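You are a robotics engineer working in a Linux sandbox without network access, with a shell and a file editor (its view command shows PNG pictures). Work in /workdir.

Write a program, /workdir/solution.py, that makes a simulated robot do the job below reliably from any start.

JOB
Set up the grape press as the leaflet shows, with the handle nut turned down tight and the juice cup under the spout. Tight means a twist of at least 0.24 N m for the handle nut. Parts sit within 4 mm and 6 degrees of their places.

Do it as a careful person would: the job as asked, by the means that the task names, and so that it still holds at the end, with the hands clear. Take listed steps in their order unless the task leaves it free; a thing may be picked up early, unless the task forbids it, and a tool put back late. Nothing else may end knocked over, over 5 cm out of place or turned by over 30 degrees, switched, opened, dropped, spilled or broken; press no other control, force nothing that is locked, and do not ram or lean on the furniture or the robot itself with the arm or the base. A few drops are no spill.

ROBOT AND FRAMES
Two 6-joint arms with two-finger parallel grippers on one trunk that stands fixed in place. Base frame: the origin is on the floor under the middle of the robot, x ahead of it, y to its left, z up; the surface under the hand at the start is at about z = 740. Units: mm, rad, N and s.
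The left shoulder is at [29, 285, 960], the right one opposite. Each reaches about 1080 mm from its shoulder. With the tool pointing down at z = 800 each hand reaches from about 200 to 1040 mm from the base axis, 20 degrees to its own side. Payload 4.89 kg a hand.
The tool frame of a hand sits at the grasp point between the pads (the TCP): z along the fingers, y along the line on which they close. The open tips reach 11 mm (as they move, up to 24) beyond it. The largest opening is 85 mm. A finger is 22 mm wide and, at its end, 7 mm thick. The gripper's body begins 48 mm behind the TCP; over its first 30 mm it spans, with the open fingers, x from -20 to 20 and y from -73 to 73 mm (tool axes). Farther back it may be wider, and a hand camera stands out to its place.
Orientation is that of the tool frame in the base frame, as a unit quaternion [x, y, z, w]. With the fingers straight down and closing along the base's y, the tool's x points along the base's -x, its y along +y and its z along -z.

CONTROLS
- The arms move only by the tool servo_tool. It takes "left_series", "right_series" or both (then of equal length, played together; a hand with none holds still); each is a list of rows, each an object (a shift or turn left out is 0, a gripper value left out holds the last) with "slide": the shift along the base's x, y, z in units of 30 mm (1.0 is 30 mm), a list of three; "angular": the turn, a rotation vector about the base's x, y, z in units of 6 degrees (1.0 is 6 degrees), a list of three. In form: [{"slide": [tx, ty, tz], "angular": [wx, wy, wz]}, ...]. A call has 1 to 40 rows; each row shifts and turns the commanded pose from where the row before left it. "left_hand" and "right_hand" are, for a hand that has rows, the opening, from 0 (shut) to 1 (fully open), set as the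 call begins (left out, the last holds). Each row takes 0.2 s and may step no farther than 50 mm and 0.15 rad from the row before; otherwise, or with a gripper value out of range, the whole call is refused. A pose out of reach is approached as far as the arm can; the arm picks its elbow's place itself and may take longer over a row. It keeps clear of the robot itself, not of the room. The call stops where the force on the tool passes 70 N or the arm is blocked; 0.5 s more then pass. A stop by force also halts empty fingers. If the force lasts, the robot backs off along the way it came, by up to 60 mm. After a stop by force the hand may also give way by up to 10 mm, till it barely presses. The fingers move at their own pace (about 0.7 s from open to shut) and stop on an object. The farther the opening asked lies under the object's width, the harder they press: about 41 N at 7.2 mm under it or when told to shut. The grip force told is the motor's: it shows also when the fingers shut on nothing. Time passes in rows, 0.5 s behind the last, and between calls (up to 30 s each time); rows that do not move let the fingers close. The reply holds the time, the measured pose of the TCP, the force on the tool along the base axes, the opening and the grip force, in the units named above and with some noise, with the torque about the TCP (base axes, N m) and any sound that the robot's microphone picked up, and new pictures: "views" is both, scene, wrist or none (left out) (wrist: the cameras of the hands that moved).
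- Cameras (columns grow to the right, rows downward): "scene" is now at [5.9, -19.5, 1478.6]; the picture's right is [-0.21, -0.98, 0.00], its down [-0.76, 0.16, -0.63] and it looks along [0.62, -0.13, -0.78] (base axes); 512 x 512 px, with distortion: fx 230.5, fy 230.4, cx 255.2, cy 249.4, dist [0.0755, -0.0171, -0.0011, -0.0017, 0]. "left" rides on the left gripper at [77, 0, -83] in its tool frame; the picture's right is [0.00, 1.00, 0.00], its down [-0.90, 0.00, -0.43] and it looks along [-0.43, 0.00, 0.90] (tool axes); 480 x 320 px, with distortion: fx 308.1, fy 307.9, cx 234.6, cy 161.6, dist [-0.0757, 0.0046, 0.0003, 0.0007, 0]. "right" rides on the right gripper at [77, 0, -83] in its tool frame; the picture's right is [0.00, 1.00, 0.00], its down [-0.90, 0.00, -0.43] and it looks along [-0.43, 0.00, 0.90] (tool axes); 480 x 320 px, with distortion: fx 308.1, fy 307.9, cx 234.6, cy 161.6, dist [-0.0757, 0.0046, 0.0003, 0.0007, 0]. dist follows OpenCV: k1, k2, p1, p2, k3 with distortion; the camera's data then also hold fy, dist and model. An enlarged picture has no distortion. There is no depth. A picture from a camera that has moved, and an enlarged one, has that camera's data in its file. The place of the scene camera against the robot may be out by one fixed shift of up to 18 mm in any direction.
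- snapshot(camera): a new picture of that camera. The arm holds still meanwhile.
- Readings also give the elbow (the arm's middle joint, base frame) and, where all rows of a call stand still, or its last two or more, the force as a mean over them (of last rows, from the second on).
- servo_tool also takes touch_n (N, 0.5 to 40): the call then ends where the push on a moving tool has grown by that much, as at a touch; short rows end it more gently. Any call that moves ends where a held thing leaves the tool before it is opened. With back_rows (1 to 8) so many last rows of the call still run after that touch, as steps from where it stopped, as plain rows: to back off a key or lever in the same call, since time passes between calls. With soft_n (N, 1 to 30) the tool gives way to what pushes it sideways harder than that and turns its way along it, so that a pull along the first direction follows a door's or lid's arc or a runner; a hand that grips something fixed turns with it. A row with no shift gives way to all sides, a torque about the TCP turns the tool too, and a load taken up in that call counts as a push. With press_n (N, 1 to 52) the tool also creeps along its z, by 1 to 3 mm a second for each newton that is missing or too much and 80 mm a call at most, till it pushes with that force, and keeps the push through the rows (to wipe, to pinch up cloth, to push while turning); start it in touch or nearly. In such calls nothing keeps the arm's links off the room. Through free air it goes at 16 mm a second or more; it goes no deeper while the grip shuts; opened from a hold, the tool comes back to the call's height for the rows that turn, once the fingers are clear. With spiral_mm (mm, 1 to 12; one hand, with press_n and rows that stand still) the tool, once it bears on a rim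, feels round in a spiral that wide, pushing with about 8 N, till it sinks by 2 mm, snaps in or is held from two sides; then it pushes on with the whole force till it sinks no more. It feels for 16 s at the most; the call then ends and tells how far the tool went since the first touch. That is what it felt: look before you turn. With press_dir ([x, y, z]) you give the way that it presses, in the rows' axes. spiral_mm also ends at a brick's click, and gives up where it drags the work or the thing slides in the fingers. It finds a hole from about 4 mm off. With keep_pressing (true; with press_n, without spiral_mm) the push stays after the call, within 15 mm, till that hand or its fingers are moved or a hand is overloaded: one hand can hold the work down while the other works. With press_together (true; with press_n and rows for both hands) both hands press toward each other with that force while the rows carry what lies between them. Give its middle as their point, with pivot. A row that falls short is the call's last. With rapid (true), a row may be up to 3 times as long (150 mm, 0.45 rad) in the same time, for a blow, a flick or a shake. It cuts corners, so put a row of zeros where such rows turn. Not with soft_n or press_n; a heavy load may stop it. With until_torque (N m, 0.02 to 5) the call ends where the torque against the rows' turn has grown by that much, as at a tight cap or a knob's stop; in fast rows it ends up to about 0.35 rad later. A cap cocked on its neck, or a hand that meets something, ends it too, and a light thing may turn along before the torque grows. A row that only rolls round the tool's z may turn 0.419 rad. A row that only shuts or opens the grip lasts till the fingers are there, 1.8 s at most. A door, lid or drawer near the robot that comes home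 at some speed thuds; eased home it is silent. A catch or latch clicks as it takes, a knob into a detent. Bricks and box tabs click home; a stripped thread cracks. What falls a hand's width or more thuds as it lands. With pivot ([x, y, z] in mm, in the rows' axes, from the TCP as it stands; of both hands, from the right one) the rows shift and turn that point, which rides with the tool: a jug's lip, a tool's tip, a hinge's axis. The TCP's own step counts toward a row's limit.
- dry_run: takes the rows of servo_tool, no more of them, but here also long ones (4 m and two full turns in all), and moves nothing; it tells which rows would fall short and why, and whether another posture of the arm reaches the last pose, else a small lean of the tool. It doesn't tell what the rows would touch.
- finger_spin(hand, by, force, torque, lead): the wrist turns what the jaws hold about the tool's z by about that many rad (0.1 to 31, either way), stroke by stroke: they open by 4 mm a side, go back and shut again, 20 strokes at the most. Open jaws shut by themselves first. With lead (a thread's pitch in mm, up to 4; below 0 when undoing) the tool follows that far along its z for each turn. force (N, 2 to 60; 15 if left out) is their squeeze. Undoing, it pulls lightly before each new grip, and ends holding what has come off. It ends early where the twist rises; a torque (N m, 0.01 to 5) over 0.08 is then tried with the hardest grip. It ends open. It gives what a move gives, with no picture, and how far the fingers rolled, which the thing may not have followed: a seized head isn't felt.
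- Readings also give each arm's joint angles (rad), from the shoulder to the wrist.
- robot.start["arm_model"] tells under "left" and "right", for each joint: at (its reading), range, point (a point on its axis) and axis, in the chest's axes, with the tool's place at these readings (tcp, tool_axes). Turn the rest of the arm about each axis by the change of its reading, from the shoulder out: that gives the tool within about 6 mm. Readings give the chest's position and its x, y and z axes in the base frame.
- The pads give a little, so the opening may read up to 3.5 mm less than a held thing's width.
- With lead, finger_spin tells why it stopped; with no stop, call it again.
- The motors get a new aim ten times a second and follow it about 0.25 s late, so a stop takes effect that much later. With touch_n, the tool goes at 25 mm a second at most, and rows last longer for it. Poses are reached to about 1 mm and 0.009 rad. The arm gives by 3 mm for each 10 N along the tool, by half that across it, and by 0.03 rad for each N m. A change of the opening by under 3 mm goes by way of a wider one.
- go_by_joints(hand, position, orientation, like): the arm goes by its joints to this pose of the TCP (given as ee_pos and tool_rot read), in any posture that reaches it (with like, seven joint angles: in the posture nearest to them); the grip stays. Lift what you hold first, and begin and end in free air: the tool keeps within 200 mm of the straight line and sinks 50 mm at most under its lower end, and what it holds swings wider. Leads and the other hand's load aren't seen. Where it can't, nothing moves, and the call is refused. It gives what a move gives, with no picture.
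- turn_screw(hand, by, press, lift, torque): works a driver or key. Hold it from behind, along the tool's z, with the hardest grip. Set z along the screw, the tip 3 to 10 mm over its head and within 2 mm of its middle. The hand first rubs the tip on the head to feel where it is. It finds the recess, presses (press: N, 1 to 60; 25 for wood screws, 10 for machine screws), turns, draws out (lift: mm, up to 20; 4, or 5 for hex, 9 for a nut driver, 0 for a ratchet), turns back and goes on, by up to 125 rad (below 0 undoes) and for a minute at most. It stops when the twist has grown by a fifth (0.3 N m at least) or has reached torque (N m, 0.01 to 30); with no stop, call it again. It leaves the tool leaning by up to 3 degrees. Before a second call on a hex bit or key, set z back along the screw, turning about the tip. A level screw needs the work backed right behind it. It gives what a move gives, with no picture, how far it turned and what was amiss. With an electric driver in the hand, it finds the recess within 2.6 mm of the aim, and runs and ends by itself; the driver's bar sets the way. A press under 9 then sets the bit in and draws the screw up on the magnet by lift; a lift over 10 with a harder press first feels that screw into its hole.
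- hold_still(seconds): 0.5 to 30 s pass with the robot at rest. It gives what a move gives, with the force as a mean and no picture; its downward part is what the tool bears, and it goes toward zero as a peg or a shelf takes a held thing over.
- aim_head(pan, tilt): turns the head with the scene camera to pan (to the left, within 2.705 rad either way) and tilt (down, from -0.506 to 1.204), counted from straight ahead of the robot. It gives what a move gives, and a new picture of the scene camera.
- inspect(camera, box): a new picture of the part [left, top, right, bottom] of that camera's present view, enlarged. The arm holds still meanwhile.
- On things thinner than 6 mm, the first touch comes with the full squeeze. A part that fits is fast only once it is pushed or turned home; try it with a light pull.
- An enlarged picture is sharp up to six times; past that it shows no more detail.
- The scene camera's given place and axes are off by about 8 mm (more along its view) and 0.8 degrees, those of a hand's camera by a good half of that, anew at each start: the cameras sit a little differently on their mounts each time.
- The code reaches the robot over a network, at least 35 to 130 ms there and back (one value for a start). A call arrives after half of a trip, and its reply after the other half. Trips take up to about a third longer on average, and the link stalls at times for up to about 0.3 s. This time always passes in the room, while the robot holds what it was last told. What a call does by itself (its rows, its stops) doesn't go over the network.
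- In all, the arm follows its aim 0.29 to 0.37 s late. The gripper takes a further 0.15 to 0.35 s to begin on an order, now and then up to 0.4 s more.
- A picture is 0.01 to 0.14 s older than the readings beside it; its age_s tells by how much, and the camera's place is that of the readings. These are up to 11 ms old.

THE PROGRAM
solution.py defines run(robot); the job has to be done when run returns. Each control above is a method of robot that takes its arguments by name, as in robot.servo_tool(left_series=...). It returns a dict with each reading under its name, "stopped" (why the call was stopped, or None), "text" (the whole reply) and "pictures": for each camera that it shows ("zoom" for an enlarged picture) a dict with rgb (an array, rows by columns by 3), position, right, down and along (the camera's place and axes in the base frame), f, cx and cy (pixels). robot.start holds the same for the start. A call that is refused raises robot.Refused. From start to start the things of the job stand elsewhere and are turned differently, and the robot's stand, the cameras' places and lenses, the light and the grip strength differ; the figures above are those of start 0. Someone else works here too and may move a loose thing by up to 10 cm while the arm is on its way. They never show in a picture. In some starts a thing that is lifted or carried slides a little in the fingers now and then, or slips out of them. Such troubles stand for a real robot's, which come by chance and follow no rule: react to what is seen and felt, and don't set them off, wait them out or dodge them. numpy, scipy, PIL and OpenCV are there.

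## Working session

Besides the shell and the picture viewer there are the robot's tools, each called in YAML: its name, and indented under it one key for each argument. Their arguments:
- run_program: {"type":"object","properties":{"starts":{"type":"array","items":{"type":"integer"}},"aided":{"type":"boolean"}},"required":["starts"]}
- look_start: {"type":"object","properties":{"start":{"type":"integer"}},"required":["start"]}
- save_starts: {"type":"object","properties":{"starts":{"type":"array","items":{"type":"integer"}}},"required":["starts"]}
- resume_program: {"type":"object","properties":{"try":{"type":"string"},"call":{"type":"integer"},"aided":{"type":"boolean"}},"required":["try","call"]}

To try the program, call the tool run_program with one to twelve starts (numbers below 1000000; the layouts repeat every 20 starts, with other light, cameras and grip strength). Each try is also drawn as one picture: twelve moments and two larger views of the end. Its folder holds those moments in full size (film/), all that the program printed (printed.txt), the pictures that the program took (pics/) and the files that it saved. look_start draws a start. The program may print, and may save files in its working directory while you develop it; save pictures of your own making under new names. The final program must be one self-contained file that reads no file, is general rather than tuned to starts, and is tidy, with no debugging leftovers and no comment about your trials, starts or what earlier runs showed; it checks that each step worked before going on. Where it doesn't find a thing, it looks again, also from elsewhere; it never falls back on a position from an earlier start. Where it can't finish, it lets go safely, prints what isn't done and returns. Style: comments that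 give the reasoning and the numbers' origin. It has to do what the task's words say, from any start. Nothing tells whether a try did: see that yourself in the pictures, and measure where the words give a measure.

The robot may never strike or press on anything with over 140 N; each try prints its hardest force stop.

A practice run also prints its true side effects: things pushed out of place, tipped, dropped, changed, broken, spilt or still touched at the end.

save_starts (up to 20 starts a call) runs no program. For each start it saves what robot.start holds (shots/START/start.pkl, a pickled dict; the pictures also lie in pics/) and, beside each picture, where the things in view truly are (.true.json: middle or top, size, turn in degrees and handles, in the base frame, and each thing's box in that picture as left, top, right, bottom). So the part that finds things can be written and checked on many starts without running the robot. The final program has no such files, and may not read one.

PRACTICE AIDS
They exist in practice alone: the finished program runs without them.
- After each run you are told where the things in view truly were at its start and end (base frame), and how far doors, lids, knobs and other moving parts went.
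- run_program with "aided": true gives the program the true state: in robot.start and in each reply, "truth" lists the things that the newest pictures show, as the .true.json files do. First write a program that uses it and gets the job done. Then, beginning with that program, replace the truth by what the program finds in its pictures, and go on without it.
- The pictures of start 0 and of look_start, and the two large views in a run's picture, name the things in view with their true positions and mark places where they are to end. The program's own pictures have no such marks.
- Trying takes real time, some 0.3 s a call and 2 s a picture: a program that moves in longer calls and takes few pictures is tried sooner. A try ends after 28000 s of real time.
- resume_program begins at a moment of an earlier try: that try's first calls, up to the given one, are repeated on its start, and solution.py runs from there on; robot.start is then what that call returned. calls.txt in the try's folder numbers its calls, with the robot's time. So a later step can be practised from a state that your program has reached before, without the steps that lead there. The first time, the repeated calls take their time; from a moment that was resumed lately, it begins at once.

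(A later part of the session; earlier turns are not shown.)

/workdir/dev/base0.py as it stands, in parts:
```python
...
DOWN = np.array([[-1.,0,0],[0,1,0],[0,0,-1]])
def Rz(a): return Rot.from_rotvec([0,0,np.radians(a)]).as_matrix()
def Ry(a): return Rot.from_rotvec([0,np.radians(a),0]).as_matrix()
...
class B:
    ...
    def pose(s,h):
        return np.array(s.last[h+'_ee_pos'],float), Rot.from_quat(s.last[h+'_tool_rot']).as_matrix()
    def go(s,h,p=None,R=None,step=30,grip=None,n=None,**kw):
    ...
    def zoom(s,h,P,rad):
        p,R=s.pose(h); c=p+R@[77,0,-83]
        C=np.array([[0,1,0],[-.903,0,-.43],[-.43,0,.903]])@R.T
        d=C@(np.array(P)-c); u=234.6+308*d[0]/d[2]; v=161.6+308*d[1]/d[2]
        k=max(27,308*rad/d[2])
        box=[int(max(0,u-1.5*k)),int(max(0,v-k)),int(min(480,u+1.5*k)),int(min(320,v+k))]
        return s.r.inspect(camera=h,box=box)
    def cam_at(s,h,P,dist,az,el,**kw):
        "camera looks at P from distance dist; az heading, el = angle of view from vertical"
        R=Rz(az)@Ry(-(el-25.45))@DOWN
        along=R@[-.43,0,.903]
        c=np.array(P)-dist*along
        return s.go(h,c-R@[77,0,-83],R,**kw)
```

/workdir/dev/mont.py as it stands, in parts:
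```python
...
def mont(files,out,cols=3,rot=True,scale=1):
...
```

View /workdir/tmp/a.png

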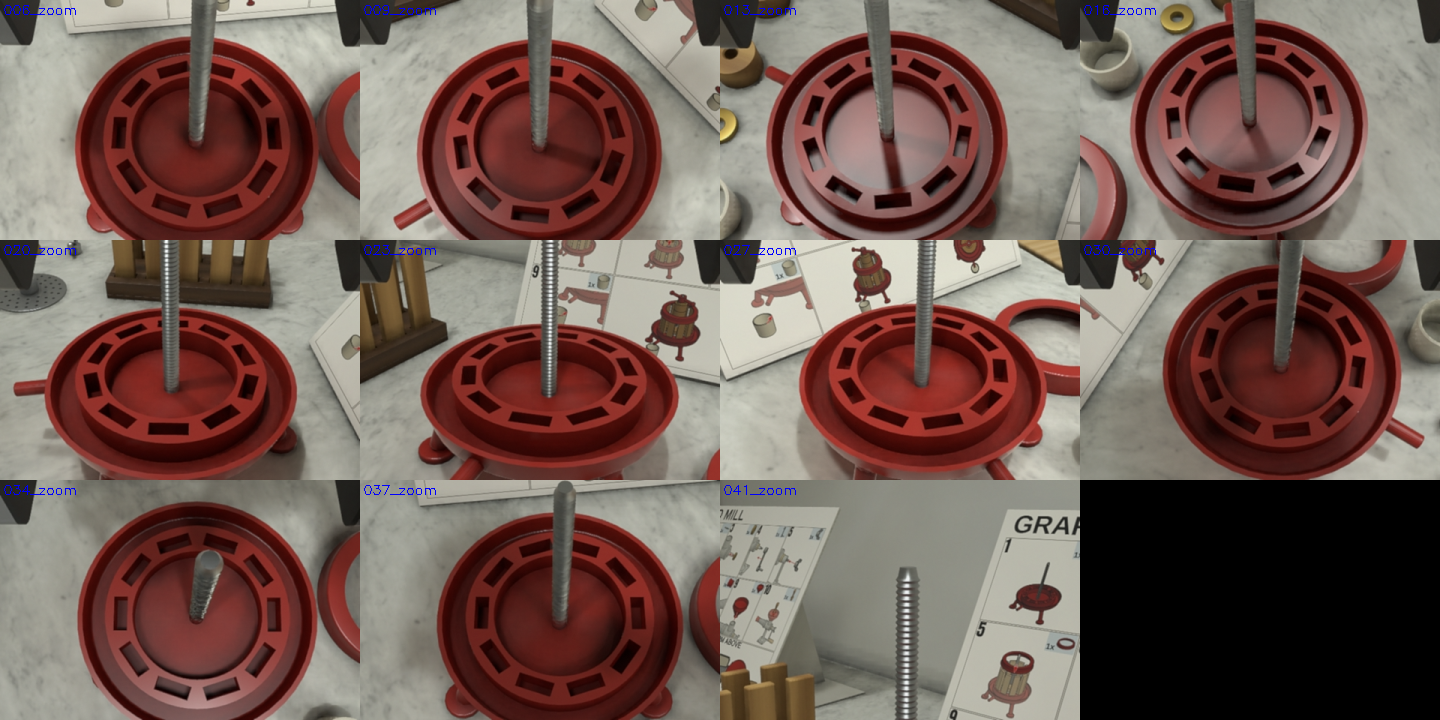

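View /workdir/tmp/b.png

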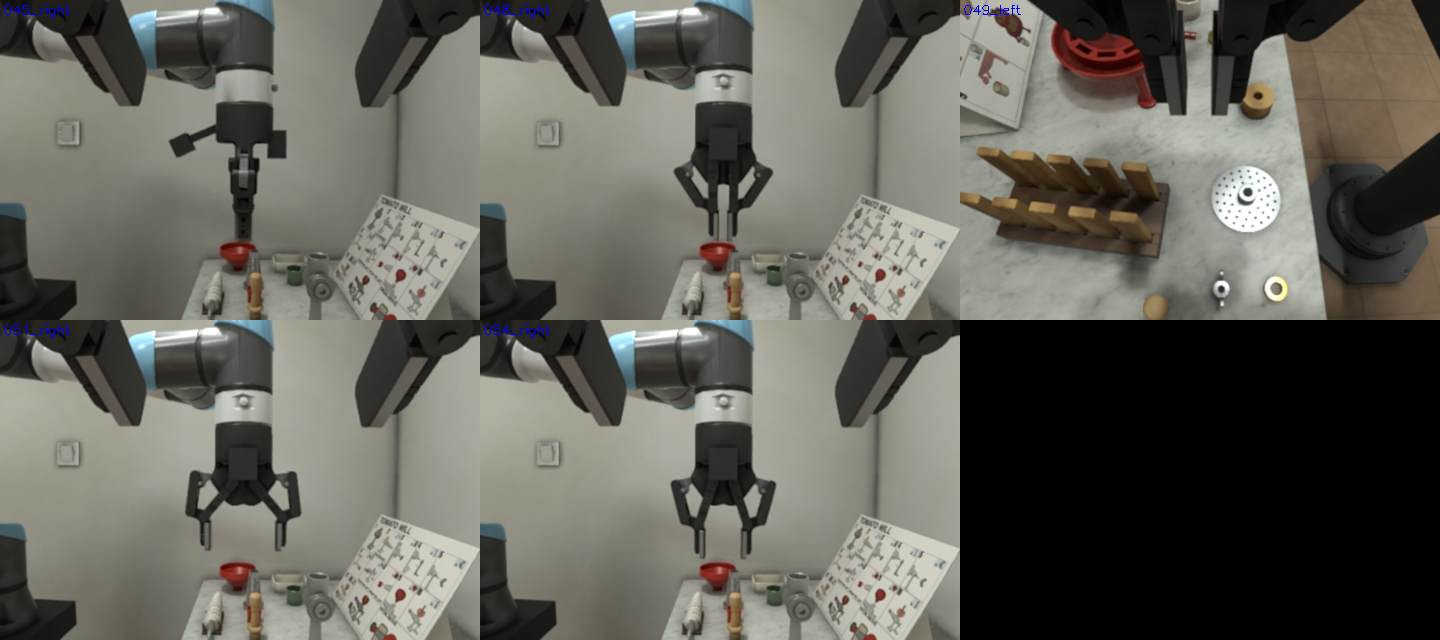

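```bash
cd /workdir; cat > dev/vis0.py <<'E'
import numpy as np, cv2, pickle
from scipy.spatial.transform import Rotation as Rot
from scipy.optimize import least_squares
np.set_printoptions(precision=2,suppress=True,linewidth=200)
class Pic:
    def __init__(s,d):
        s.rgb=np.asarray(d['rgb']); s.f=np.array([d['f'],d.get('fy',d['f'])]); s.c=np.array([d['cx'],d['cy']])
        s.dist=np.array(d.get('dist',[0]*5),float)
        s.p0=np.array(d['position'],float); s.R0=Rot.from_matrix(np.array([d['right'],d['down'],d['along']]).T).as_matrix()
        s.fix(np.zeros(6))
    def fix(s,m):
        s.p=s.p0+s.R0@m[:3]; s.R=s.R0@Rot.from_rotvec(np.radians(m[3:6])).as_matrix()
    def proj(s,P):
        d=(np.asarray(P,float)-s.p)@s.R; x=d[...,:2]/d[...,2:]
        if s.dist.any():
            k1,k2,p1,p2,k3=s.dist; r2=(x**2).sum(-1); a,b=x[...,0],x[...,1]; g=1+k1*r2+k2*r2**2+k3*r2**3
            x=np.stack([a*g+2*p1*a*b+p2*(r2+2*a*a),b*g+p1*(r2+2*b*b)+2*p2*a*b],-1)
        return x*s.f+s.c
    def ray(s,uv):
        x=(np.asarray(uv,float)-s.c)/s.f
        if s.dist.any(): x=cv2.undistortPoints(x.reshape(-1,1,2),np.eye(3),s.dist).reshape(x.shape)
        return np.concatenate([x,np.ones(x.shape[:-1]+(1,))],-1)@s.R.T
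    def at_z(s,uv,z):
        d=s.ray(uv); return s.p+d*((z-s.p[2])/d[...,2:])
def sample(img,uv):
    return cv2.remap(img,uv[...,0].astype(np.float32),uv[...,1].astype(np.float32),cv2.INTER_LINEAR,borderMode=cv2.BORDER_REPLICATE)
def edges(pic,img,P,T,N,rng,sign=1):
    uv=pic.proj(P); t=pic.proj(P+T*0.5)-uv; n=np.stack([-t[:,1],t[:,0]],1); n/=np.linalg.norm(n,axis=1)[:,None]
    n*=np.sign(((pic.proj(P+N*0.5)-uv)*n).sum(1))[:,None]
    s=np.arange(-rng-1,rng+1.01,0.5); pr=sample(img,uv[:,None]+s[None,:,None]*n[:,None])
    g=(pr[:,2:]-pr[:,:-2]); s=s[1:-1]
    g=np.abs(g) if sign==0 else g*sign
    k=(g[:,1:-1]*np.exp(-0.5*(s[1:-1]/rng)**2)).argmax(1)+1; i=np.arange(len(k))
    a,b,c=g[i,k-1],g[i,k],g[i,k+1]; off=np.clip(0.5*(a-c)/np.minimum(a-2*b+c,-1e-6),-1,1)
    H,W=img.shape[:2]
    ok=(b>=a)&(b>=c)&(uv[:,0]>3)&(uv[:,0]<W-4)&(uv[:,1]>3)&(uv[:,1]<H-4)
    return uv+(s[k]+0.5*off)[:,None]*n,n,b*ok
def circ(c,r,z,n=60):
    a=np.arange(n)*2*np.pi/n; N=np.stack([np.cos(a),np.sin(a),0*a],1); T=np.stack([-np.sin(a),np.cos(a),0*a],1)
    return np.array([c[0],c[1],z])+r*N,T,N
def sockets(c,z,yaw,r,w,t):
    P=[];T=[];N=[]
    for k in range(10):
        a=np.radians(yaw+36*k); e=np.array([np.cos(a),np.sin(a),0]); f=np.array([-e[1],e[0],0]); m=np.array([c[0],c[1],z])+r*e
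        for sg in (1,-1):
            for u in np.linspace(-.38,.38,6): P.append(m+sg*e*t/2+u*w*f);T.append(f);N.append(sg*e)
            for u in np.linspace(-.25,.25,3): P.append(m+sg*f*w/2+u*t*e);T.append(e);N.append(sg*f)
    return np.array(P),np.array(T),np.array(N)
def draw(pic,Ps,s=2):
    im=cv2.resize(pic.rgb[...,::-1],None,fx=s,fy=s,interpolation=cv2.INTER_CUBIC)
    for P in Ps:
        for u,v in (pic.proj(P)+0.5)*s-0.5:
            if abs(u)<1e4 and abs(v)<1e4: cv2.circle(im,(int(round(u)),int(round(v))),1,(0,255,0),-1)
    return im
E
cat > tmp/f1.py <<'E'
import sys; sys.path.insert(0,'dev'); from vis0 import *
L=pickle.load(open('runs/004_start0/log.pkl','rb'))
pics=[Pic(e['z']['zoom']) for e in L[:11]]
# ring centres picked by eye (rotated, 0.75 scale)
cs=[(197,133),(539-360,140),(885-720,128),(1249-1080,118),(171,378-240),(549-360,381-240),(921-720,372-240),(1281-1080,362-240),(197,615-480),(559-360,620-480)]
uv=np.array([[479-u/.75,319-v/.75] for u,v in cs])
def res(x):
    out=[]
    for p,q in zip(pics,uv): p.fix(np.r_[x[3:9]]); out+=list(p.proj(x[:3])-q)
    return np.r_[out,x[3:6]/2,x[6:9]*4]
x=least_squares(res,np.r_[740,-80,820,np.zeros(6)]).x; print(x)
imgs=[cv2.GaussianBlur(p.rgb[...,0].astype(np.float32),(0,0),0.8) for p in pics]
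# x: cx cy z yaw r w t rin rout | mount 6
X=np.r_[x[:3],16,60,28,11,50,70,x[3:9]]
def model(X):
    a=sockets(X[:2],X[2],*X[3:7]); b=circ(X[:2],X[7],X[2]); c=circ(X[:2],X[8],X[2])
    return [np.vstack([a[i],b[i],c[i]*(-1 if i==2 else 1)]) for i in range(3)]
for rng in (8,6,4,3,2,2):
    obs=[]
    for p,im in zip(pics[:10],imgs):
        p.fix(X[9:]); m,n,g=edges(p,im,*model(X),rng); obs.append((m,n,g>4))
    def res(X):
        P=model(X)[0]; out=[]
        for p,(m,n,ok) in zip(pics,obs):
            p.fix(X[9:]); out.append(((p.proj(P)-m)*n).sum(1)[ok])
        return np.concatenate(out+[X[9:12]/10,X[12:]])
    s=least_squares(res,X,loss='soft_l1',f_scale=0.3); X=s.x; print(X,np.median(abs(s.fun)),len(s.fun))
for p,(m,n,ok) in zip(pics,obs):
    p.fix(X[9:]); P=model(X)[0]; r=((p.proj(P)-m)*n).sum(1)[ok]; d=np.linalg.lstsq(n[ok][abs(r)<1.2],r[abs(r)<1.2],rcond=None)[0]; print(d,np.median(abs(r)).round(2))
pickle.dump(X,open('tmp/X.pkl','wb'))
cv2.imwrite('tmp/a.png',np.hstack([draw(pics[i],[model(X)[0]],1.5)[::-1,::-1] for i in (0,4)]))
E
python3 tmp/f1.py
```

```text
[730.8  -89.73 810.98   2.16  -2.04  -0.14  -0.51   0.29   0.02]
[730.61 -89.61 818.65  17.98  58.9   26.2   10.22  49.6   70.74   0.7    0.83  -0.44   0.01   0.57  -0.34] 0.2969709336532411 1854
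[730.65 -89.68 820.72  18.04  58.95  26.17  10.2   49.78  71.04   0.8    1.13  -2.73  -0.06   0.54  -0.35] 0.15257954280090397 2734
[730.65 -89.69 820.72  18.04  58.96  26.17  10.2   49.79  71.04   0.8    1.15  -2.77  -0.05   0.54  -0.36] 0.14302213730979738 2742
[730.65 -89.68 820.73  18.02  58.94  26.16  10.19  49.78  71.02   0.8    1.14  -2.7   -0.06   0.54  -0.34] 0.1374787156224197 2652
[730.65 -89.68 820.73  18.03  58.94  26.16  10.2   49.78  71.01   0.81   1.15  -2.69  -0.06   0.54  -0.34] 0.12237635293237839 2427
[730.65 -89.68 820.72  18.02  58.94  26.15  10.2   49.78  71.01   0.83   1.15  -2.71  -0.06   0.53  -0.33] 0.11929593864822133 2456
[-0.19 -0.15] 0.15
[ 0.18 -0.04] 0.12
[-0.1   0.02] 0.13
[ 0.01 -0.11] 0.11
[-0.13 -0.04] 0.1
[0.14 0.15] 0.12
[ 0.19 -0.25] 0.18
[-0.04  0.35] 0.22
[-0.03 -0.02] 0.09
[0.02 0.04] 0.07
```

View /workdir/tmp/a.png

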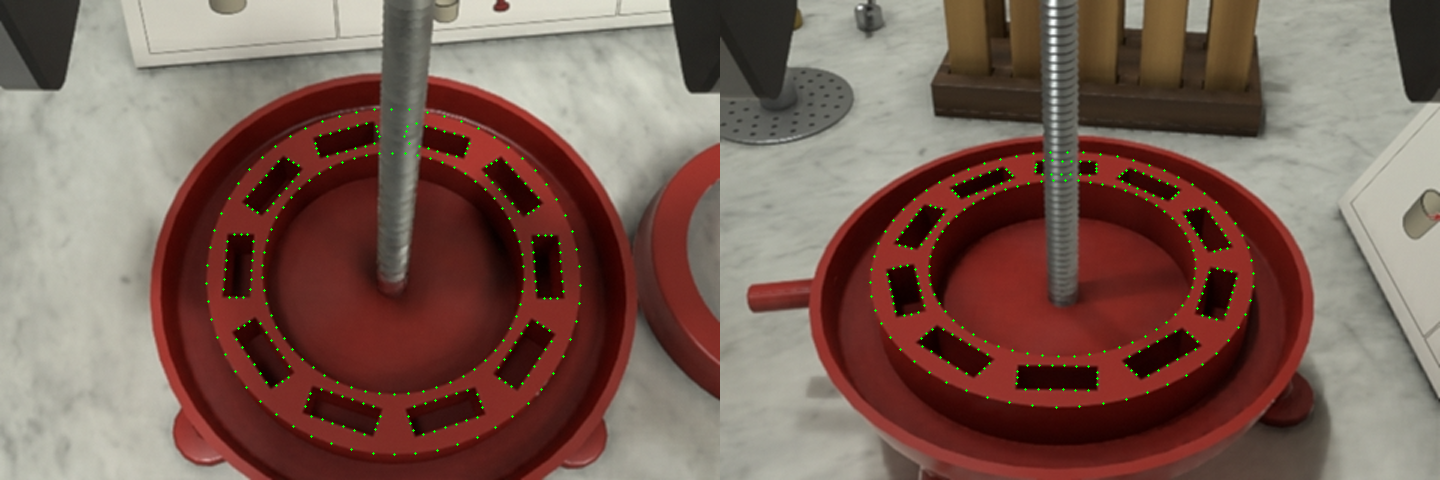

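```bash
cd /workdir; cat >> dev/vis0.py <<'E'
import json
def load(f,m=None):
    d=json.load(open(f+'.json')); d['rgb']=cv2.imread(f+'.png')[...,::-1]; p=Pic(d)
    if m is not None: p.fix(m)
    return p
def tri(obs):
    A=np.zeros((3,3)); b=np.zeros(3)
    for p,uv in obs:
        d=p.ray(uv); d/=np.linalg.norm(d); M=np.eye(3)-np.outer(d,d); A+=M; b+=M@p.p
    P=np.linalg.solve(A,b); return P,[np.linalg.norm(p.proj(P)-uv).round(1) for p,uv in obs]
def gray(p): return cv2.GaussianBlur(p.rgb.astype(np.float32).sum(-1)/3,(0,0),0.8)
def fitcirc(pics,x,free,rngs=(8,4,2,2),sign=0,ch=None):
    x=np.array(x,float); free=np.array(free,bool)
    for rng in rngs:
        obs=[]
        for p in pics:
            m,n,g=edges(p,gray(p) if ch is None else cv2.GaussianBlur(p.rgb[...,ch].astype(np.float32),(0,0),.8),*circ(x[:2],x[2],x[3],90),rng,sign); obs.append((m,n,g>2))
        def res(y):
            z=x.copy(); z[free]=y; P=circ(z[:2],z[2],z[3],90)[0]
            return np.concatenate([((p.proj(P)-m)*n).sum(1)[ok] for p,(m,n,ok) in zip(pics,obs)])
        s=least_squares(res,x[free],loss='cauchy',f_scale=0.5); x[free]=s.x
    return x,np.median(abs(s.fun)).round(2),len(s.fun)
E
cat > tmp/f2.py <<'E'
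import sys; sys.path.insert(0,'dev'); from vis0 import *
X=pickle.load(open('tmp/X.pkl','rb')); m=X[9:]
L=pickle.load(open('runs/004_start0/log.pkl','rb'))
pics=[Pic(e['z']['zoom']) for e in L[:11]]
for p in pics: p.fix(m)
c=X[:2]
def q(n): return load(f'runs/003_start0/pics/{n:03d}_zoom',m)
def rot(u,v,s=1): return np.array([479-(u%(480*s))/s,319-(v%(320*s))/s])
def on_axis(p,uv,c):
    d=p.ray(uv); t=((c-p.p[:2])@d[:2])/(d[:2]@d[:2]); return p.p+t*d
print('floor',fitcirc(pics[4:7],[*c,50,800],[0,0,0,1]))
print('rim out',fitcirc(pics[:10],[*c,93,822],[0,0,1,1]))
print('rim in',fitcirc(pics[:10],[*c,90,822],[0,0,1,1],(3,2,2)))
print('top',on_axis(pics[10],rot(908-720,568-480,.75),c),on_axis(q(48),rot(1223,1305),c))
print('spout tip',tri([(pics[4],rot(14,388-240,.75)),(pics[1],rot(396-360,222,.75)),(pics[7],rot(1422-1080,441-240,.75))]))
def two(name,a,b,ua,ub,r):
    P,e=tri([(q(a),rot(*ua)),(q(b),rot(*ub))]); x=fitcirc([q(a),q(b)],[P[0],P[1],r,P[2]],[1,1,1,1]); print(name,x); return x[0]
x=two('sleeve',15,17,(248,148),(727,90),13)
print(' hole',fitcirc([q(15),q(17)],[*x[:2],7,x[3]],[0,0,1,0]))
print(' plate',fitcirc([q(15),q(17)],[*x[:2],47,756],[1,1,1,1]))
x=two('nut',20,22,(1250,108),(285,434),14.5)
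print(' hole',fitcirc([q(20),q(22)],[*x[:2],6,x[3]],[0,0,1,0]))
for a,b in (((1130,123),(172,457)),((1368,104),(396,446))): print(' ball',tri([(q(20),rot(*a)),(q(22),rot(*b))]))
x=two('cup',24,27,(720,534),(1202,449),26)
x=two('washer',29,31,(257,804),(734,792),18)
print(' hole',fitcirc([q(29),q(31)],[*x[:2],7.7,x[3]],[0,0,1,0],(3,2,2)))
x=two('spacer',34,36,(1211,795),(250,1090),24)
print(' hole',fitcirc([q(34),q(36)],[*x[:2],8,x[3]],[0,0,1,0],(3,2,2)))
print('hoop out',fitcirc([q(39)],[758,-279,72,763],[1,1,1,0]));print('hoop in',fitcirc([q(39)],[758,-279,56,763],[1,1,1,0],ch=0,sign=1))
# scale at hoop / nut
print(np.linalg.norm(q(20).p-[480,-220,750])/q(20).f[0])
E
python3 tmp/f2.py
```

```text
floor (array([730.65, -89.68,  50.  , 800.73]), np.float64(0.16), 122)
rim out (array([730.65, -89.68,  93.7 , 814.58]), np.float64(0.15), 634)
rim in (array([730.65, -89.68,  89.89, 820.67]), np.float64(0.58), 301)
top [730.6  -89.63 979.99] [730.54 -89.35 979.83]
spout tip (array([607.92, -89.98, 800.1 ]), [np.float64(1.6), np.float64(2.0), np.float64(0.4)])
sleeve (array([ 605.38, -350.66,   12.97,  802.27]), np.float64(0.14), 146)
 hole (array([ 605.38, -350.66,    6.57,  802.27]), np.float64(0.5), 120)
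 plate (array([ 605.17, -350.58,   46.72,  756.66]), np.float64(0.17), 141)
nut (array([ 503.19, -238.36,   14.89,  762.18]), np.float64(0.13), 133)
 hole (array([ 503.19, -238.36,    6.1 ,  762.18]), np.float64(0.53), 122)
 ball (array([ 498.27, -184.93,  752.33]), [np.float64(0.1), np.float64(0.1)])
 ball (array([ 508.1 , -293.1 ,  752.55]), [np.float64(0.1), np.float64(0.1)])
cup (array([ 625.35, -212.44,   25.95,  782.8 ]), np.float64(0.14), 141)
washer (array([ 571.65, -144.74,   17.76,  748.29]), np.float64(0.25), 116)
 hole (array([ 571.65, -144.74,    7.51,  748.29]), np.float64(0.68), 105)
spacer (array([544.95, -82.53,  23.82, 770.28]), np.float64(0.26), 146)
 hole (array([544.95, -82.53,   8.05, 770.28]), np.float64(0.16), 120)
hoop out (array([ 758.3 , -278.83,   68.52,  763.  ]), np.float64(0.11), 67)
hoop in (array([ 758.48, -278.87,   52.46,  763.  ]), np.float64(0.08), 82)
0.4519826416133875
```

```bash
cd /workdir; cat dev/base0.py - > solution.py <<'E'
def run(robot):
    np.set_printoptions(precision=2,suppress=True,linewidth=200)
    b=B(robot); log=[]
    def rec(r,z=None):
        log.append(dict(r={k:v for k,v in r.items() if k!='pictures'},z=z['pictures'] if z else r['pictures']))
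    h='left'
    def show(tag,tp,tR):
        p,R=b.pose(h); print(tag,p-tp,np.degrees(Rot.from_matrix(R@tR.T).as_rotvec()),b.last['clock'])
    for tp,tR in (([600,200,1000],Ry(-40)@DOWN),([750,50,1000],Rz(-50)@Ry(-40)@DOWN),([500,250,950],DOWN)):
        b.go(h,tp,tR); show('go',tp,tR)
        b.last=robot.hold_still(seconds=0.5); show(' hold',tp,tR)
        b.last=robot.hold_still(seconds=1.5); show(' hold',tp,tR)
        b.last=robot.servo_tool(left_series=[{}]); show(' zero',tp,tR)
        b.last=robot.servo_tool(left_series=[{}]); show(' zero',tp,tR)
        for i in range(3):
            b.go(h,tp,tR); show(' corr',tp,tR)
            b.last=robot.hold_still(seconds=0.5); show('  hold',tp,tR)
        for i in range(3):
            b.last=robot.servo_tool(left_series=[{'slide':[0.01,0,0]},{},{}]); show(' +0.3x',tp,tR)
    for P,rad,views in (([539,150,750],60,((0,10),(0,60))),([700,180,800],90,((0,25),(-60,60),(0,55))),([665,155,770],30,((-50,45),)),([665,155,850],30,((-50,45),))):
        for az,el in views:
            b.cam_at(h,P,260,az,el); b.last=robot.hold_still(seconds=0.5); rec(b.last,b.zoom(h,P,rad))
    # lift a stave
    a=-6; R=Rz(a)@Ry(-40)@DOWN; p=np.array([665,155,852.])
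    b.go(h,p+[0,0,70],R,grip=0.3); b.go(h,p+[0,0,70],R)
    b.go(h,p,R,step=15); b.go(h,p,R); rec(b.last,robot.snapshot(camera=h))
    b.go(h,grip=0); print(b.last['text'][:330]); 
    b.go(h,b.pose(h)[0]+[0,0,130],step=8); b.last=robot.hold_still(seconds=1); print(b.last['text'][:330]); rec(b.last,robot.snapshot(camera=h))
    P=b.pose(h)[0]+[0,0,-100]
    rec(b.last,b.zoom(h,P,15))
    b.cam_at('right',P+[0,0,50],300,84,80); b.last=robot.hold_still(seconds=0.5); rec(b.last,b.zoom('right',P+[0,0,60],90)); rec(b.last,b.zoom('right',P,15))
    pickle.dump(log,open('log.pkl','wb'))
E
```

```text
(no output)
```

run_program:
  starts: [0]

```text
start 0: the program ran to its end; ended at 90 s after 77 calls; force stops 0; side effects: gp stave5 is still touched; picture: runs/005_start0/film.png
truly, at the start (base frame, mm): strainer disc middle [539.0, 150.0, 752.0], turned 64.0 degrees; pressing plate middle [605.0, -351.0, 771.0], turned 125.0 degrees; oak spacer middle [515.0, 2.0, 755.0], turned -73.0 degrees; oak spacer middle [544.0, -83.0, 755.0], turned 8.0 degrees; thrust washer middle [571.0, -145.0, 744.0], turned 97.0 degrees; oak stave middle [670.0, 207.0, 801.0], turned 174.0 degrees; oak stave middle [710.0, 203.0, 801.0], turned 174.0 degrees; oak stave middle [750.0, 198.0, 801.0], turned 174.0 degrees; oak stave middle [790.0, 194.0, 801.0], turned 174.0 degrees; oak stave middle [830.0, 190.0, 801.0], turned 174.0 degrees; oak stave middle [665.0, 155.0, 801.0], turned 174.0 degrees; oak stave middle [705.0, 151.0, 801.0], turned 174.0 degrees; oak stave middle [744.0, 147.0, 801.0], turned 174.0 degrees; oak stave middle [784.0, 143.0, 801.0], turned 174.0 degrees; oak stave middle [824.0, 138.0, 801.0], turned 174.0 degrees; basket hoop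 middle [758.0, -279.0, 751.0], turned 90.0 degrees
truly, at the end (base frame, mm): strainer disc middle [539.0, 150.0, 752.0], turned 64.0 degrees; pressing plate middle [605.0, -351.0, 771.0], turned 125.0 degrees; oak spacer middle [515.0, 2.0, 755.0], turned -73.0 degrees; oak spacer middle [544.0, -83.0, 755.0], turned 8.0 degrees; thrust washer middle [571.0, -145.0, 744.0], turned 97.0 degrees; oak stave middle [670.0, 207.0, 801.0], turned 174.0 degrees; oak stave middle [710.0, 203.0, 801.0], turned 174.0 degrees; oak stave middle [750.0, 198.0, 801.0], turned 174.0 degrees; oak stave middle [790.0, 194.0, 801.0], turned 174.0 degrees; oak stave middle [830.0, 190.0, 801.0], turned 174.0 degrees; oak stave middle [665.0, 157.0, 931.0], turned 174.0 degrees; oak stave middle [705.0, 151.0, 801.0], turned 174.0 degrees; oak stave middle [744.0, 147.0, 801.0], turned 174.0 degrees; oak stave middle [784.0, 143.0, 801.0], turned 174.0 degrees; oak stave middle [824.0, 138.0, 801.0], turned 174.0 degrees; basket hoop middle [758.0, -279.0, 751.0], turned 90.0 degrees
0.13 -0.15] 4.8
 zero [-0.4 -1.2 -0.4] [-0.07 -0.13 -0.15] 5.7
 zero [-0.4 -1.2 -0.4] [-0.07 -0.13 -0.15] 6.5
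 corr [ 1.2  0.7 -0.2] [-0.07 -0.13 -0.15] 7.4
  hold [ 1.2  0.7 -0.2] [-0.07 -0.13 -0.15] 8.5
 corr [-0.3 -0.1  0.6] [0.1  0.38 0.4 ] 9.3
  hold [-0.3 -0.1  0.6] [0.1  0.38 0.4 ] 10.4
 corr [-0.3  0.2 -0.6] [-0.07 -0.13 -0.15] 11.3
  hold [-0.3  0.2 -0.5] [-0.07 -0.13 -0.15] 12.3
 +0.3x [-0.3  0.2 -0.6] [-0.07 -0.13 -0.15] 13.6
 +0.3x [-0.1  0.7  0.4] [-0.07 -0.13 -0.15] 14.9
 +0.3x [-0.1  0.7  0.4] [-0.07 -0.13 -0.15] 16.2
go [-1.2  1.7 -2.2] [0.1  0.09 0.03] 18.6
 hold [-1.2  1.6 -2.5] [0.1  0.09 0.03] 19.7
 hold [-1.2  1.7 -2.4] [0.1  0.09 0.03] 21.7
 zero [-1.2  1.7 -2.5] [0.1  0.09 0.03] 22.6
 zero [-1.2  1.7 -2.4] [0.1  0.09 0.03] 23.5
 corr [ 0.7 -1.2  0.6] [0.1  0.09 0.03] 24.4
  hold [ 0.8 -1.1  0.8] [0.1  0.09 0.03] 25.5
 corr [ 0.8  0.2 -0.2] [-0.   -0.39  0.09] 26.4
  hold [ 0.8  0.1 -0.3] [-0.   -0.39  0.09] 27.4
 corr [-0.4  0.4  0.8] [0.06 0.1  0.13] 28.3
  hold [-0.3  0.4  0.8] [0.06 0.1  0.13] 29.4
 +0.3x [0.7 0.  1.9] [0.06 0.1  0.13] 30.6
 +0.3x [0.7 0.  1.9] [0.06 0.1  0.13] 31.9
 +0.3x [0.7 0.  1.9] [0.06 0.1  0.13] 33.2
go [-3.4 -0.2 -1.5] [-0.34 -0.11 -0.23] 36.1
 hold [-3.4 -0.3 -1.4] [-0.23  0.11 -0.23] 37.1
 hold [-3.4 -0.3 -1.4] [-0.23  0.11 -0.23] 39.2
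 zero [-3.4 -0.3 -1.4] [-0.23  0.11 -0.23] 40.1
 zero [-3.4 -0.3 -1.4] [-0.23  0.11 -0.23] 40.9
 corr [1.4 0.  0.6] [0.23 0.   0.34] 41.8
  hold [ 1.4 -0.2  0.6] [ 0.23 -0.11  0.34] 42.9
 corr [ 1.4 -0.1  0.6] [-0.34  0.11 -0.23] 43.8
  hold [ 1.4 -0.1  0.6] [-0.34  0.   -0.23] 44.8
 corr [ 0.4 -0.9 -0.6] [ 0.23 -0.11 -0.23] 45.7
  hold [ 0.3 -1.  -0.6] [ 0.23 -0.11 -0.23] 46.7
 +0.3x [ 0.6  0.  -0.7] [ 0.23 -0.11 -0.23] 48.0
 +0.3x [ 1.1 -0.7 -0.6] [ 0.23 -0.11 -0.23] 49.3
 +0.3x [ 1.  -0.7 -0.6] [ 0.23 -0.11 -0.23] 50.6
clock: 79.4
left_ee_pos: [665.0, 156.7, 851.7]
left_tool_rot: [0.051, 0.939, -0.021, 0.341]
left_ft_force: [-0.2, 0.1, -0.3]
left_mean force: [0.11, -0.11, 0.0]
left_ft_torque: [-0.02, 0.02, -0.01]
left_width: 9.8
left_grasp_force: 40.5
left_joint angles: [0.234, 0.572, 0.0, 2.068, 3.334, 1.648, 0.098]
left_elbow: [282.6, 360.1,
clock: 85.0
left_ee_pos: [664.5, 157.2, 981.5]
left_tool_rot: [0.051, 0.939, -0.021, 0.341]
left_ft_force: [0.3, 0.5, 0.2]
left_mean force: [-0.1, 0.05, -0.38]
left_ft_torque: [0.0, 0.02, -0.03]
left_width: 9.8
left_grasp_force: 40.5
left_joint angles: [0.234, 0.304, 0.0, 2.002, 2.997, 1.648, 0.098]
left_elbow: [181.4, 386.1, 13
```

```bash
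cd /workdir; head -42 runs/005_start0/printed.txt; cd runs/005_start0/pics; python3 -c "
import sys; sys.path.insert(0,'/workdir/dev'); from mont import mont; import glob
z=[f for f in sorted(glob.glob('*.png')) if f[:3]!='000']; mont(z,'/workdir/tmp/a.png',3)"
```

```text
go [-0.5 -1.1  0. ] [-0.07  0.01 -0.15] 1.7
 hold [-0.4 -1.2 -0.4] [-0.07 -0.13 -0.15] 2.7
 hold [-0.4 -1.2 -0.4] [-0.07 -0.13 -0.15] 4.8
 zero [-0.4 -1.2 -0.4] [-0.07 -0.13 -0.15] 5.7
 zero [-0.4 -1.2 -0.4] [-0.07 -0.13 -0.15] 6.5
 corr [ 1.2  0.7 -0.2] [-0.07 -0.13 -0.15] 7.4
  hold [ 1.2  0.7 -0.2] [-0.07 -0.13 -0.15] 8.5
 corr [-0.3 -0.1  0.6] [0.1  0.38 0.4 ] 9.3
  hold [-0.3 -0.1  0.6] [0.1  0.38 0.4 ] 10.4
 corr [-0.3  0.2 -0.6] [-0.07 -0.13 -0.15] 11.3
  hold [-0.3  0.2 -0.5] [-0.07 -0.13 -0.15] 12.3
 +0.3x [-0.3  0.2 -0.6] [-0.07 -0.13 -0.15] 13.6
 +0.3x [-0.1  0.7  0.4] [-0.07 -0.13 -0.15] 14.9
 +0.3x [-0.1  0.7  0.4] [-0.07 -0.13 -0.15] 16.2
go [-1.2  1.7 -2.2] [0.1  0.09 0.03] 18.6
 hold [-1.2  1.6 -2.5] [0.1  0.09 0.03] 19.7
 hold [-1.2  1.7 -2.4] [0.1  0.09 0.03] 21.7
 zero [-1.2  1.7 -2.5] [0.1  0.09 0.03] 22.6
 zero [-1.2  1.7 -2.4] [0.1  0.09 0.03] 23.5
 corr [ 0.7 -1.2  0.6] [0.1  0.09 0.03] 24.4
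  hold [ 0.8 -1.1  0.8] [0.1  0.09 0.03] 25.5
 corr [ 0.8  0.2 -0.2] [-0.   -0.39  0.09] 26.4
  hold [ 0.8  0.1 -0.3] [-0.   -0.39  0.09] 27.4
 corr [-0.4  0.4  0.8] [0.06 0.1  0.13] 28.3
  hold [-0.3  0.4  0.8] [0.06 0.1  0.13] 29.4
 +0.3x [0.7 0.  1.9] [0.06 0.1  0.13] 30.6
 +0.3x [0.7 0.  1.9] [0.06 0.1  0.13] 31.9
 +0.3x [0.7 0.  1.9] [0.06 0.1  0.13] 33.2
go [-3.4 -0.2 -1.5] [-0.34 -0.11 -0.23] 36.1
 hold [-3.4 -0.3 -1.4] [-0.23  0.11 -0.23] 37.1
 hold [-3.4 -0.3 -1.4] [-0.23  0.11 -0.23] 39.2
 zero [-3.4 -0.3 -1.4] [-0.23  0.11 -0.23] 40.1
 zero [-3.4 -0.3 -1.4] [-0.23  0.11 -0.23] 40.9
 corr [1.4 0.  0.6] [0.23 0.   0.34] 41.8
  hold [ 1.4 -0.2  0.6] [ 0.23 -0.11  0.34] 42.9
 corr [ 1.4 -0.1  0.6] [-0.34  0.11 -0.23] 43.8
  hold [ 1.4 -0.1  0.6] [-0.34  0.   -0.23] 44.8
 corr [ 0.4 -0.9 -0.6] [ 0.23 -0.11 -0.23] 45.7
  hold [ 0.3 -1.  -0.6] [ 0.23 -0.11 -0.23] 46.7
 +0.3x [ 0.6  0.  -0.7] [ 0.23 -0.11 -0.23] 48.0
 +0.3x [ 1.1 -0.7 -0.6] [ 0.23 -0.11 -0.23] 49.3
 +0.3x [ 1.  -0.7 -0.6] [ 0.23 -0.11 -0.23] 50.6
```

View /workdir/tmp/a.png

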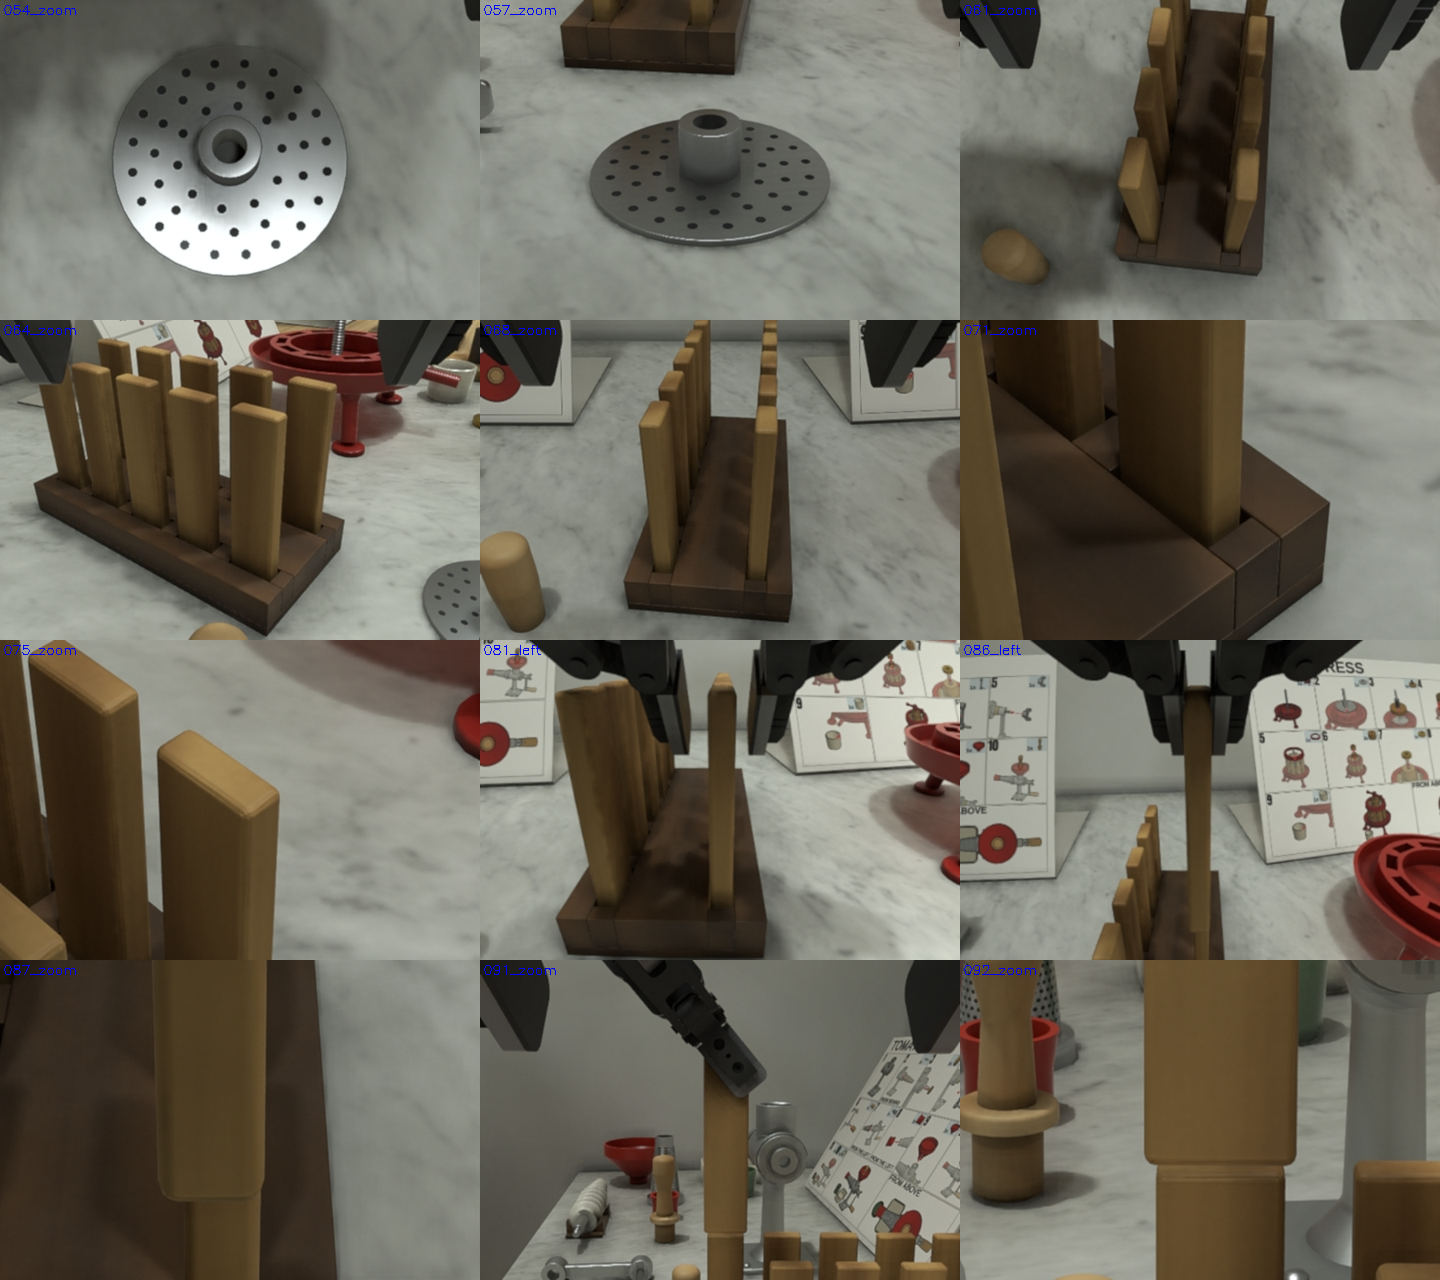

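```bash
cd /workdir; cat dev/base0.py - > solution.py <<'E'
def run(robot):
    np.set_printoptions(precision=2,suppress=True,linewidth=200)
    b=B(robot); log=[]
    h='left'
    p0,R0=b.pose(h)
    b.go(h,[700,0,1000],Rz(-30)@Ry(-40)@DOWN)
    tp=np.array([700,0,1000.]); tR=Rz(-30)@Ry(-40)@DOWN
    def step(d,w,**kw):
        nonlocal tp,tR
        b.last=robot.servo_tool(left_series=[{'slide':list(np.array(d)/30),'angular':list(np.array(w)/6)}],**kw)
        tp=tp+d; tR=Rot.from_rotvec(np.radians(w)).as_matrix()@tR
        p,R=b.pose(h)
        log.append((d,w,tp,tR,p,R,b.last['left_joint angles']))
    for d,n in (([.25,0,0],12),([-.25,0,0],12),([0,.25,0],12),([0,-.25,0],12),([0,0,-.25],8)):
        for i in range(n): step(d,[0,0,0])
    for w,n in (([0,.1,0],12),([0,-.1,0],12)):
        for i in range(n): step([0,0,0],w)
    for i in range(3):
        step([0,0,20],[0,0,0]); step([0,0,-20],[0,0,0])
    for i in range(6):
        step([0,0,20],[0,0,0]); step([0.3,0,-20],[0,0,0])
    pickle.dump(log,open('log.pkl','wb'))
E
```

```text
(no output)
```

run_program:
  starts: [0]

```text
start 0: the program ran to its end; ended at 90 s after 99 calls; force stops 0; side effects: none; picture: runs/006_start0/film.png
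truly, at the start (base frame, mm): strainer disc middle [539.0, 150.0, 752.0], turned 64.0 degrees; pressing plate middle [605.0, -351.0, 771.0], turned 125.0 degrees; oak spacer middle [515.0, 2.0, 755.0], turned -73.0 degrees; oak spacer middle [544.0, -83.0, 755.0], turned 8.0 degrees; thrust washer middle [571.0, -145.0, 744.0], turned 97.0 degrees; oak stave middle [670.0, 207.0, 801.0], turned 174.0 degrees; oak stave middle [710.0, 203.0, 801.0], turned 174.0 degrees; oak stave middle [750.0, 198.0, 801.0], turned 174.0 degrees; oak stave middle [790.0, 194.0, 801.0], turned 174.0 degrees; oak stave middle [830.0, 190.0, 801.0], turned 174.0 degrees; oak stave middle [665.0, 155.0, 801.0], turned 174.0 degrees; oak stave middle [705.0, 151.0, 801.0], turned 174.0 degrees; oak stave middle [744.0, 147.0, 801.0], turned 174.0 degrees; oak stave middle [784.0, 143.0, 801.0], turned 174.0 degrees; oak stave middle [824.0, 138.0, 801.0], turned 174.0 degrees; basket hoop middle [758.0, -279.0, 751.0], turned 90.0 degrees
truly, at the end (base frame, mm): strainer disc middle [539.0, 150.0, 752.0], turned 64.0 degrees; pressing plate middle [605.0, -351.0, 771.0], turned 125.0 degrees; oak spacer middle [515.0, 2.0, 755.0], turned -73.0 degrees; oak spacer middle [544.0, -83.0, 755.0], turned 8.0 degrees; thrust washer middle [571.0, -145.0, 744.0], turned 97.0 degrees; oak stave middle [670.0, 207.0, 801.0], turned 174.0 degrees; oak stave middle [710.0, 203.0, 801.0], turned 174.0 degrees; oak stave middle [750.0, 198.0, 801.0], turned 174.0 degrees; oak stave middle [790.0, 194.0, 801.0], turned 174.0 degrees; oak stave middle [830.0, 190.0, 801.0], turned 174.0 degrees; oak stave middle [665.0, 155.0, 801.0], turned 174.0 degrees; oak stave middle [705.0, 151.0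, 801.0], turned 174.0 degrees; oak stave middle [744.0, 147.0, 801.0], turned 174.0 degrees; oak stave middle [784.0, 143.0, 801.0], turned 174.0 degrees; oak stave middle [824.0, 138.0, 801.0], turned 174.0 degrees; basket hoop middle [758.0, -279.0, 751.0], turned 90.0 degrees
```

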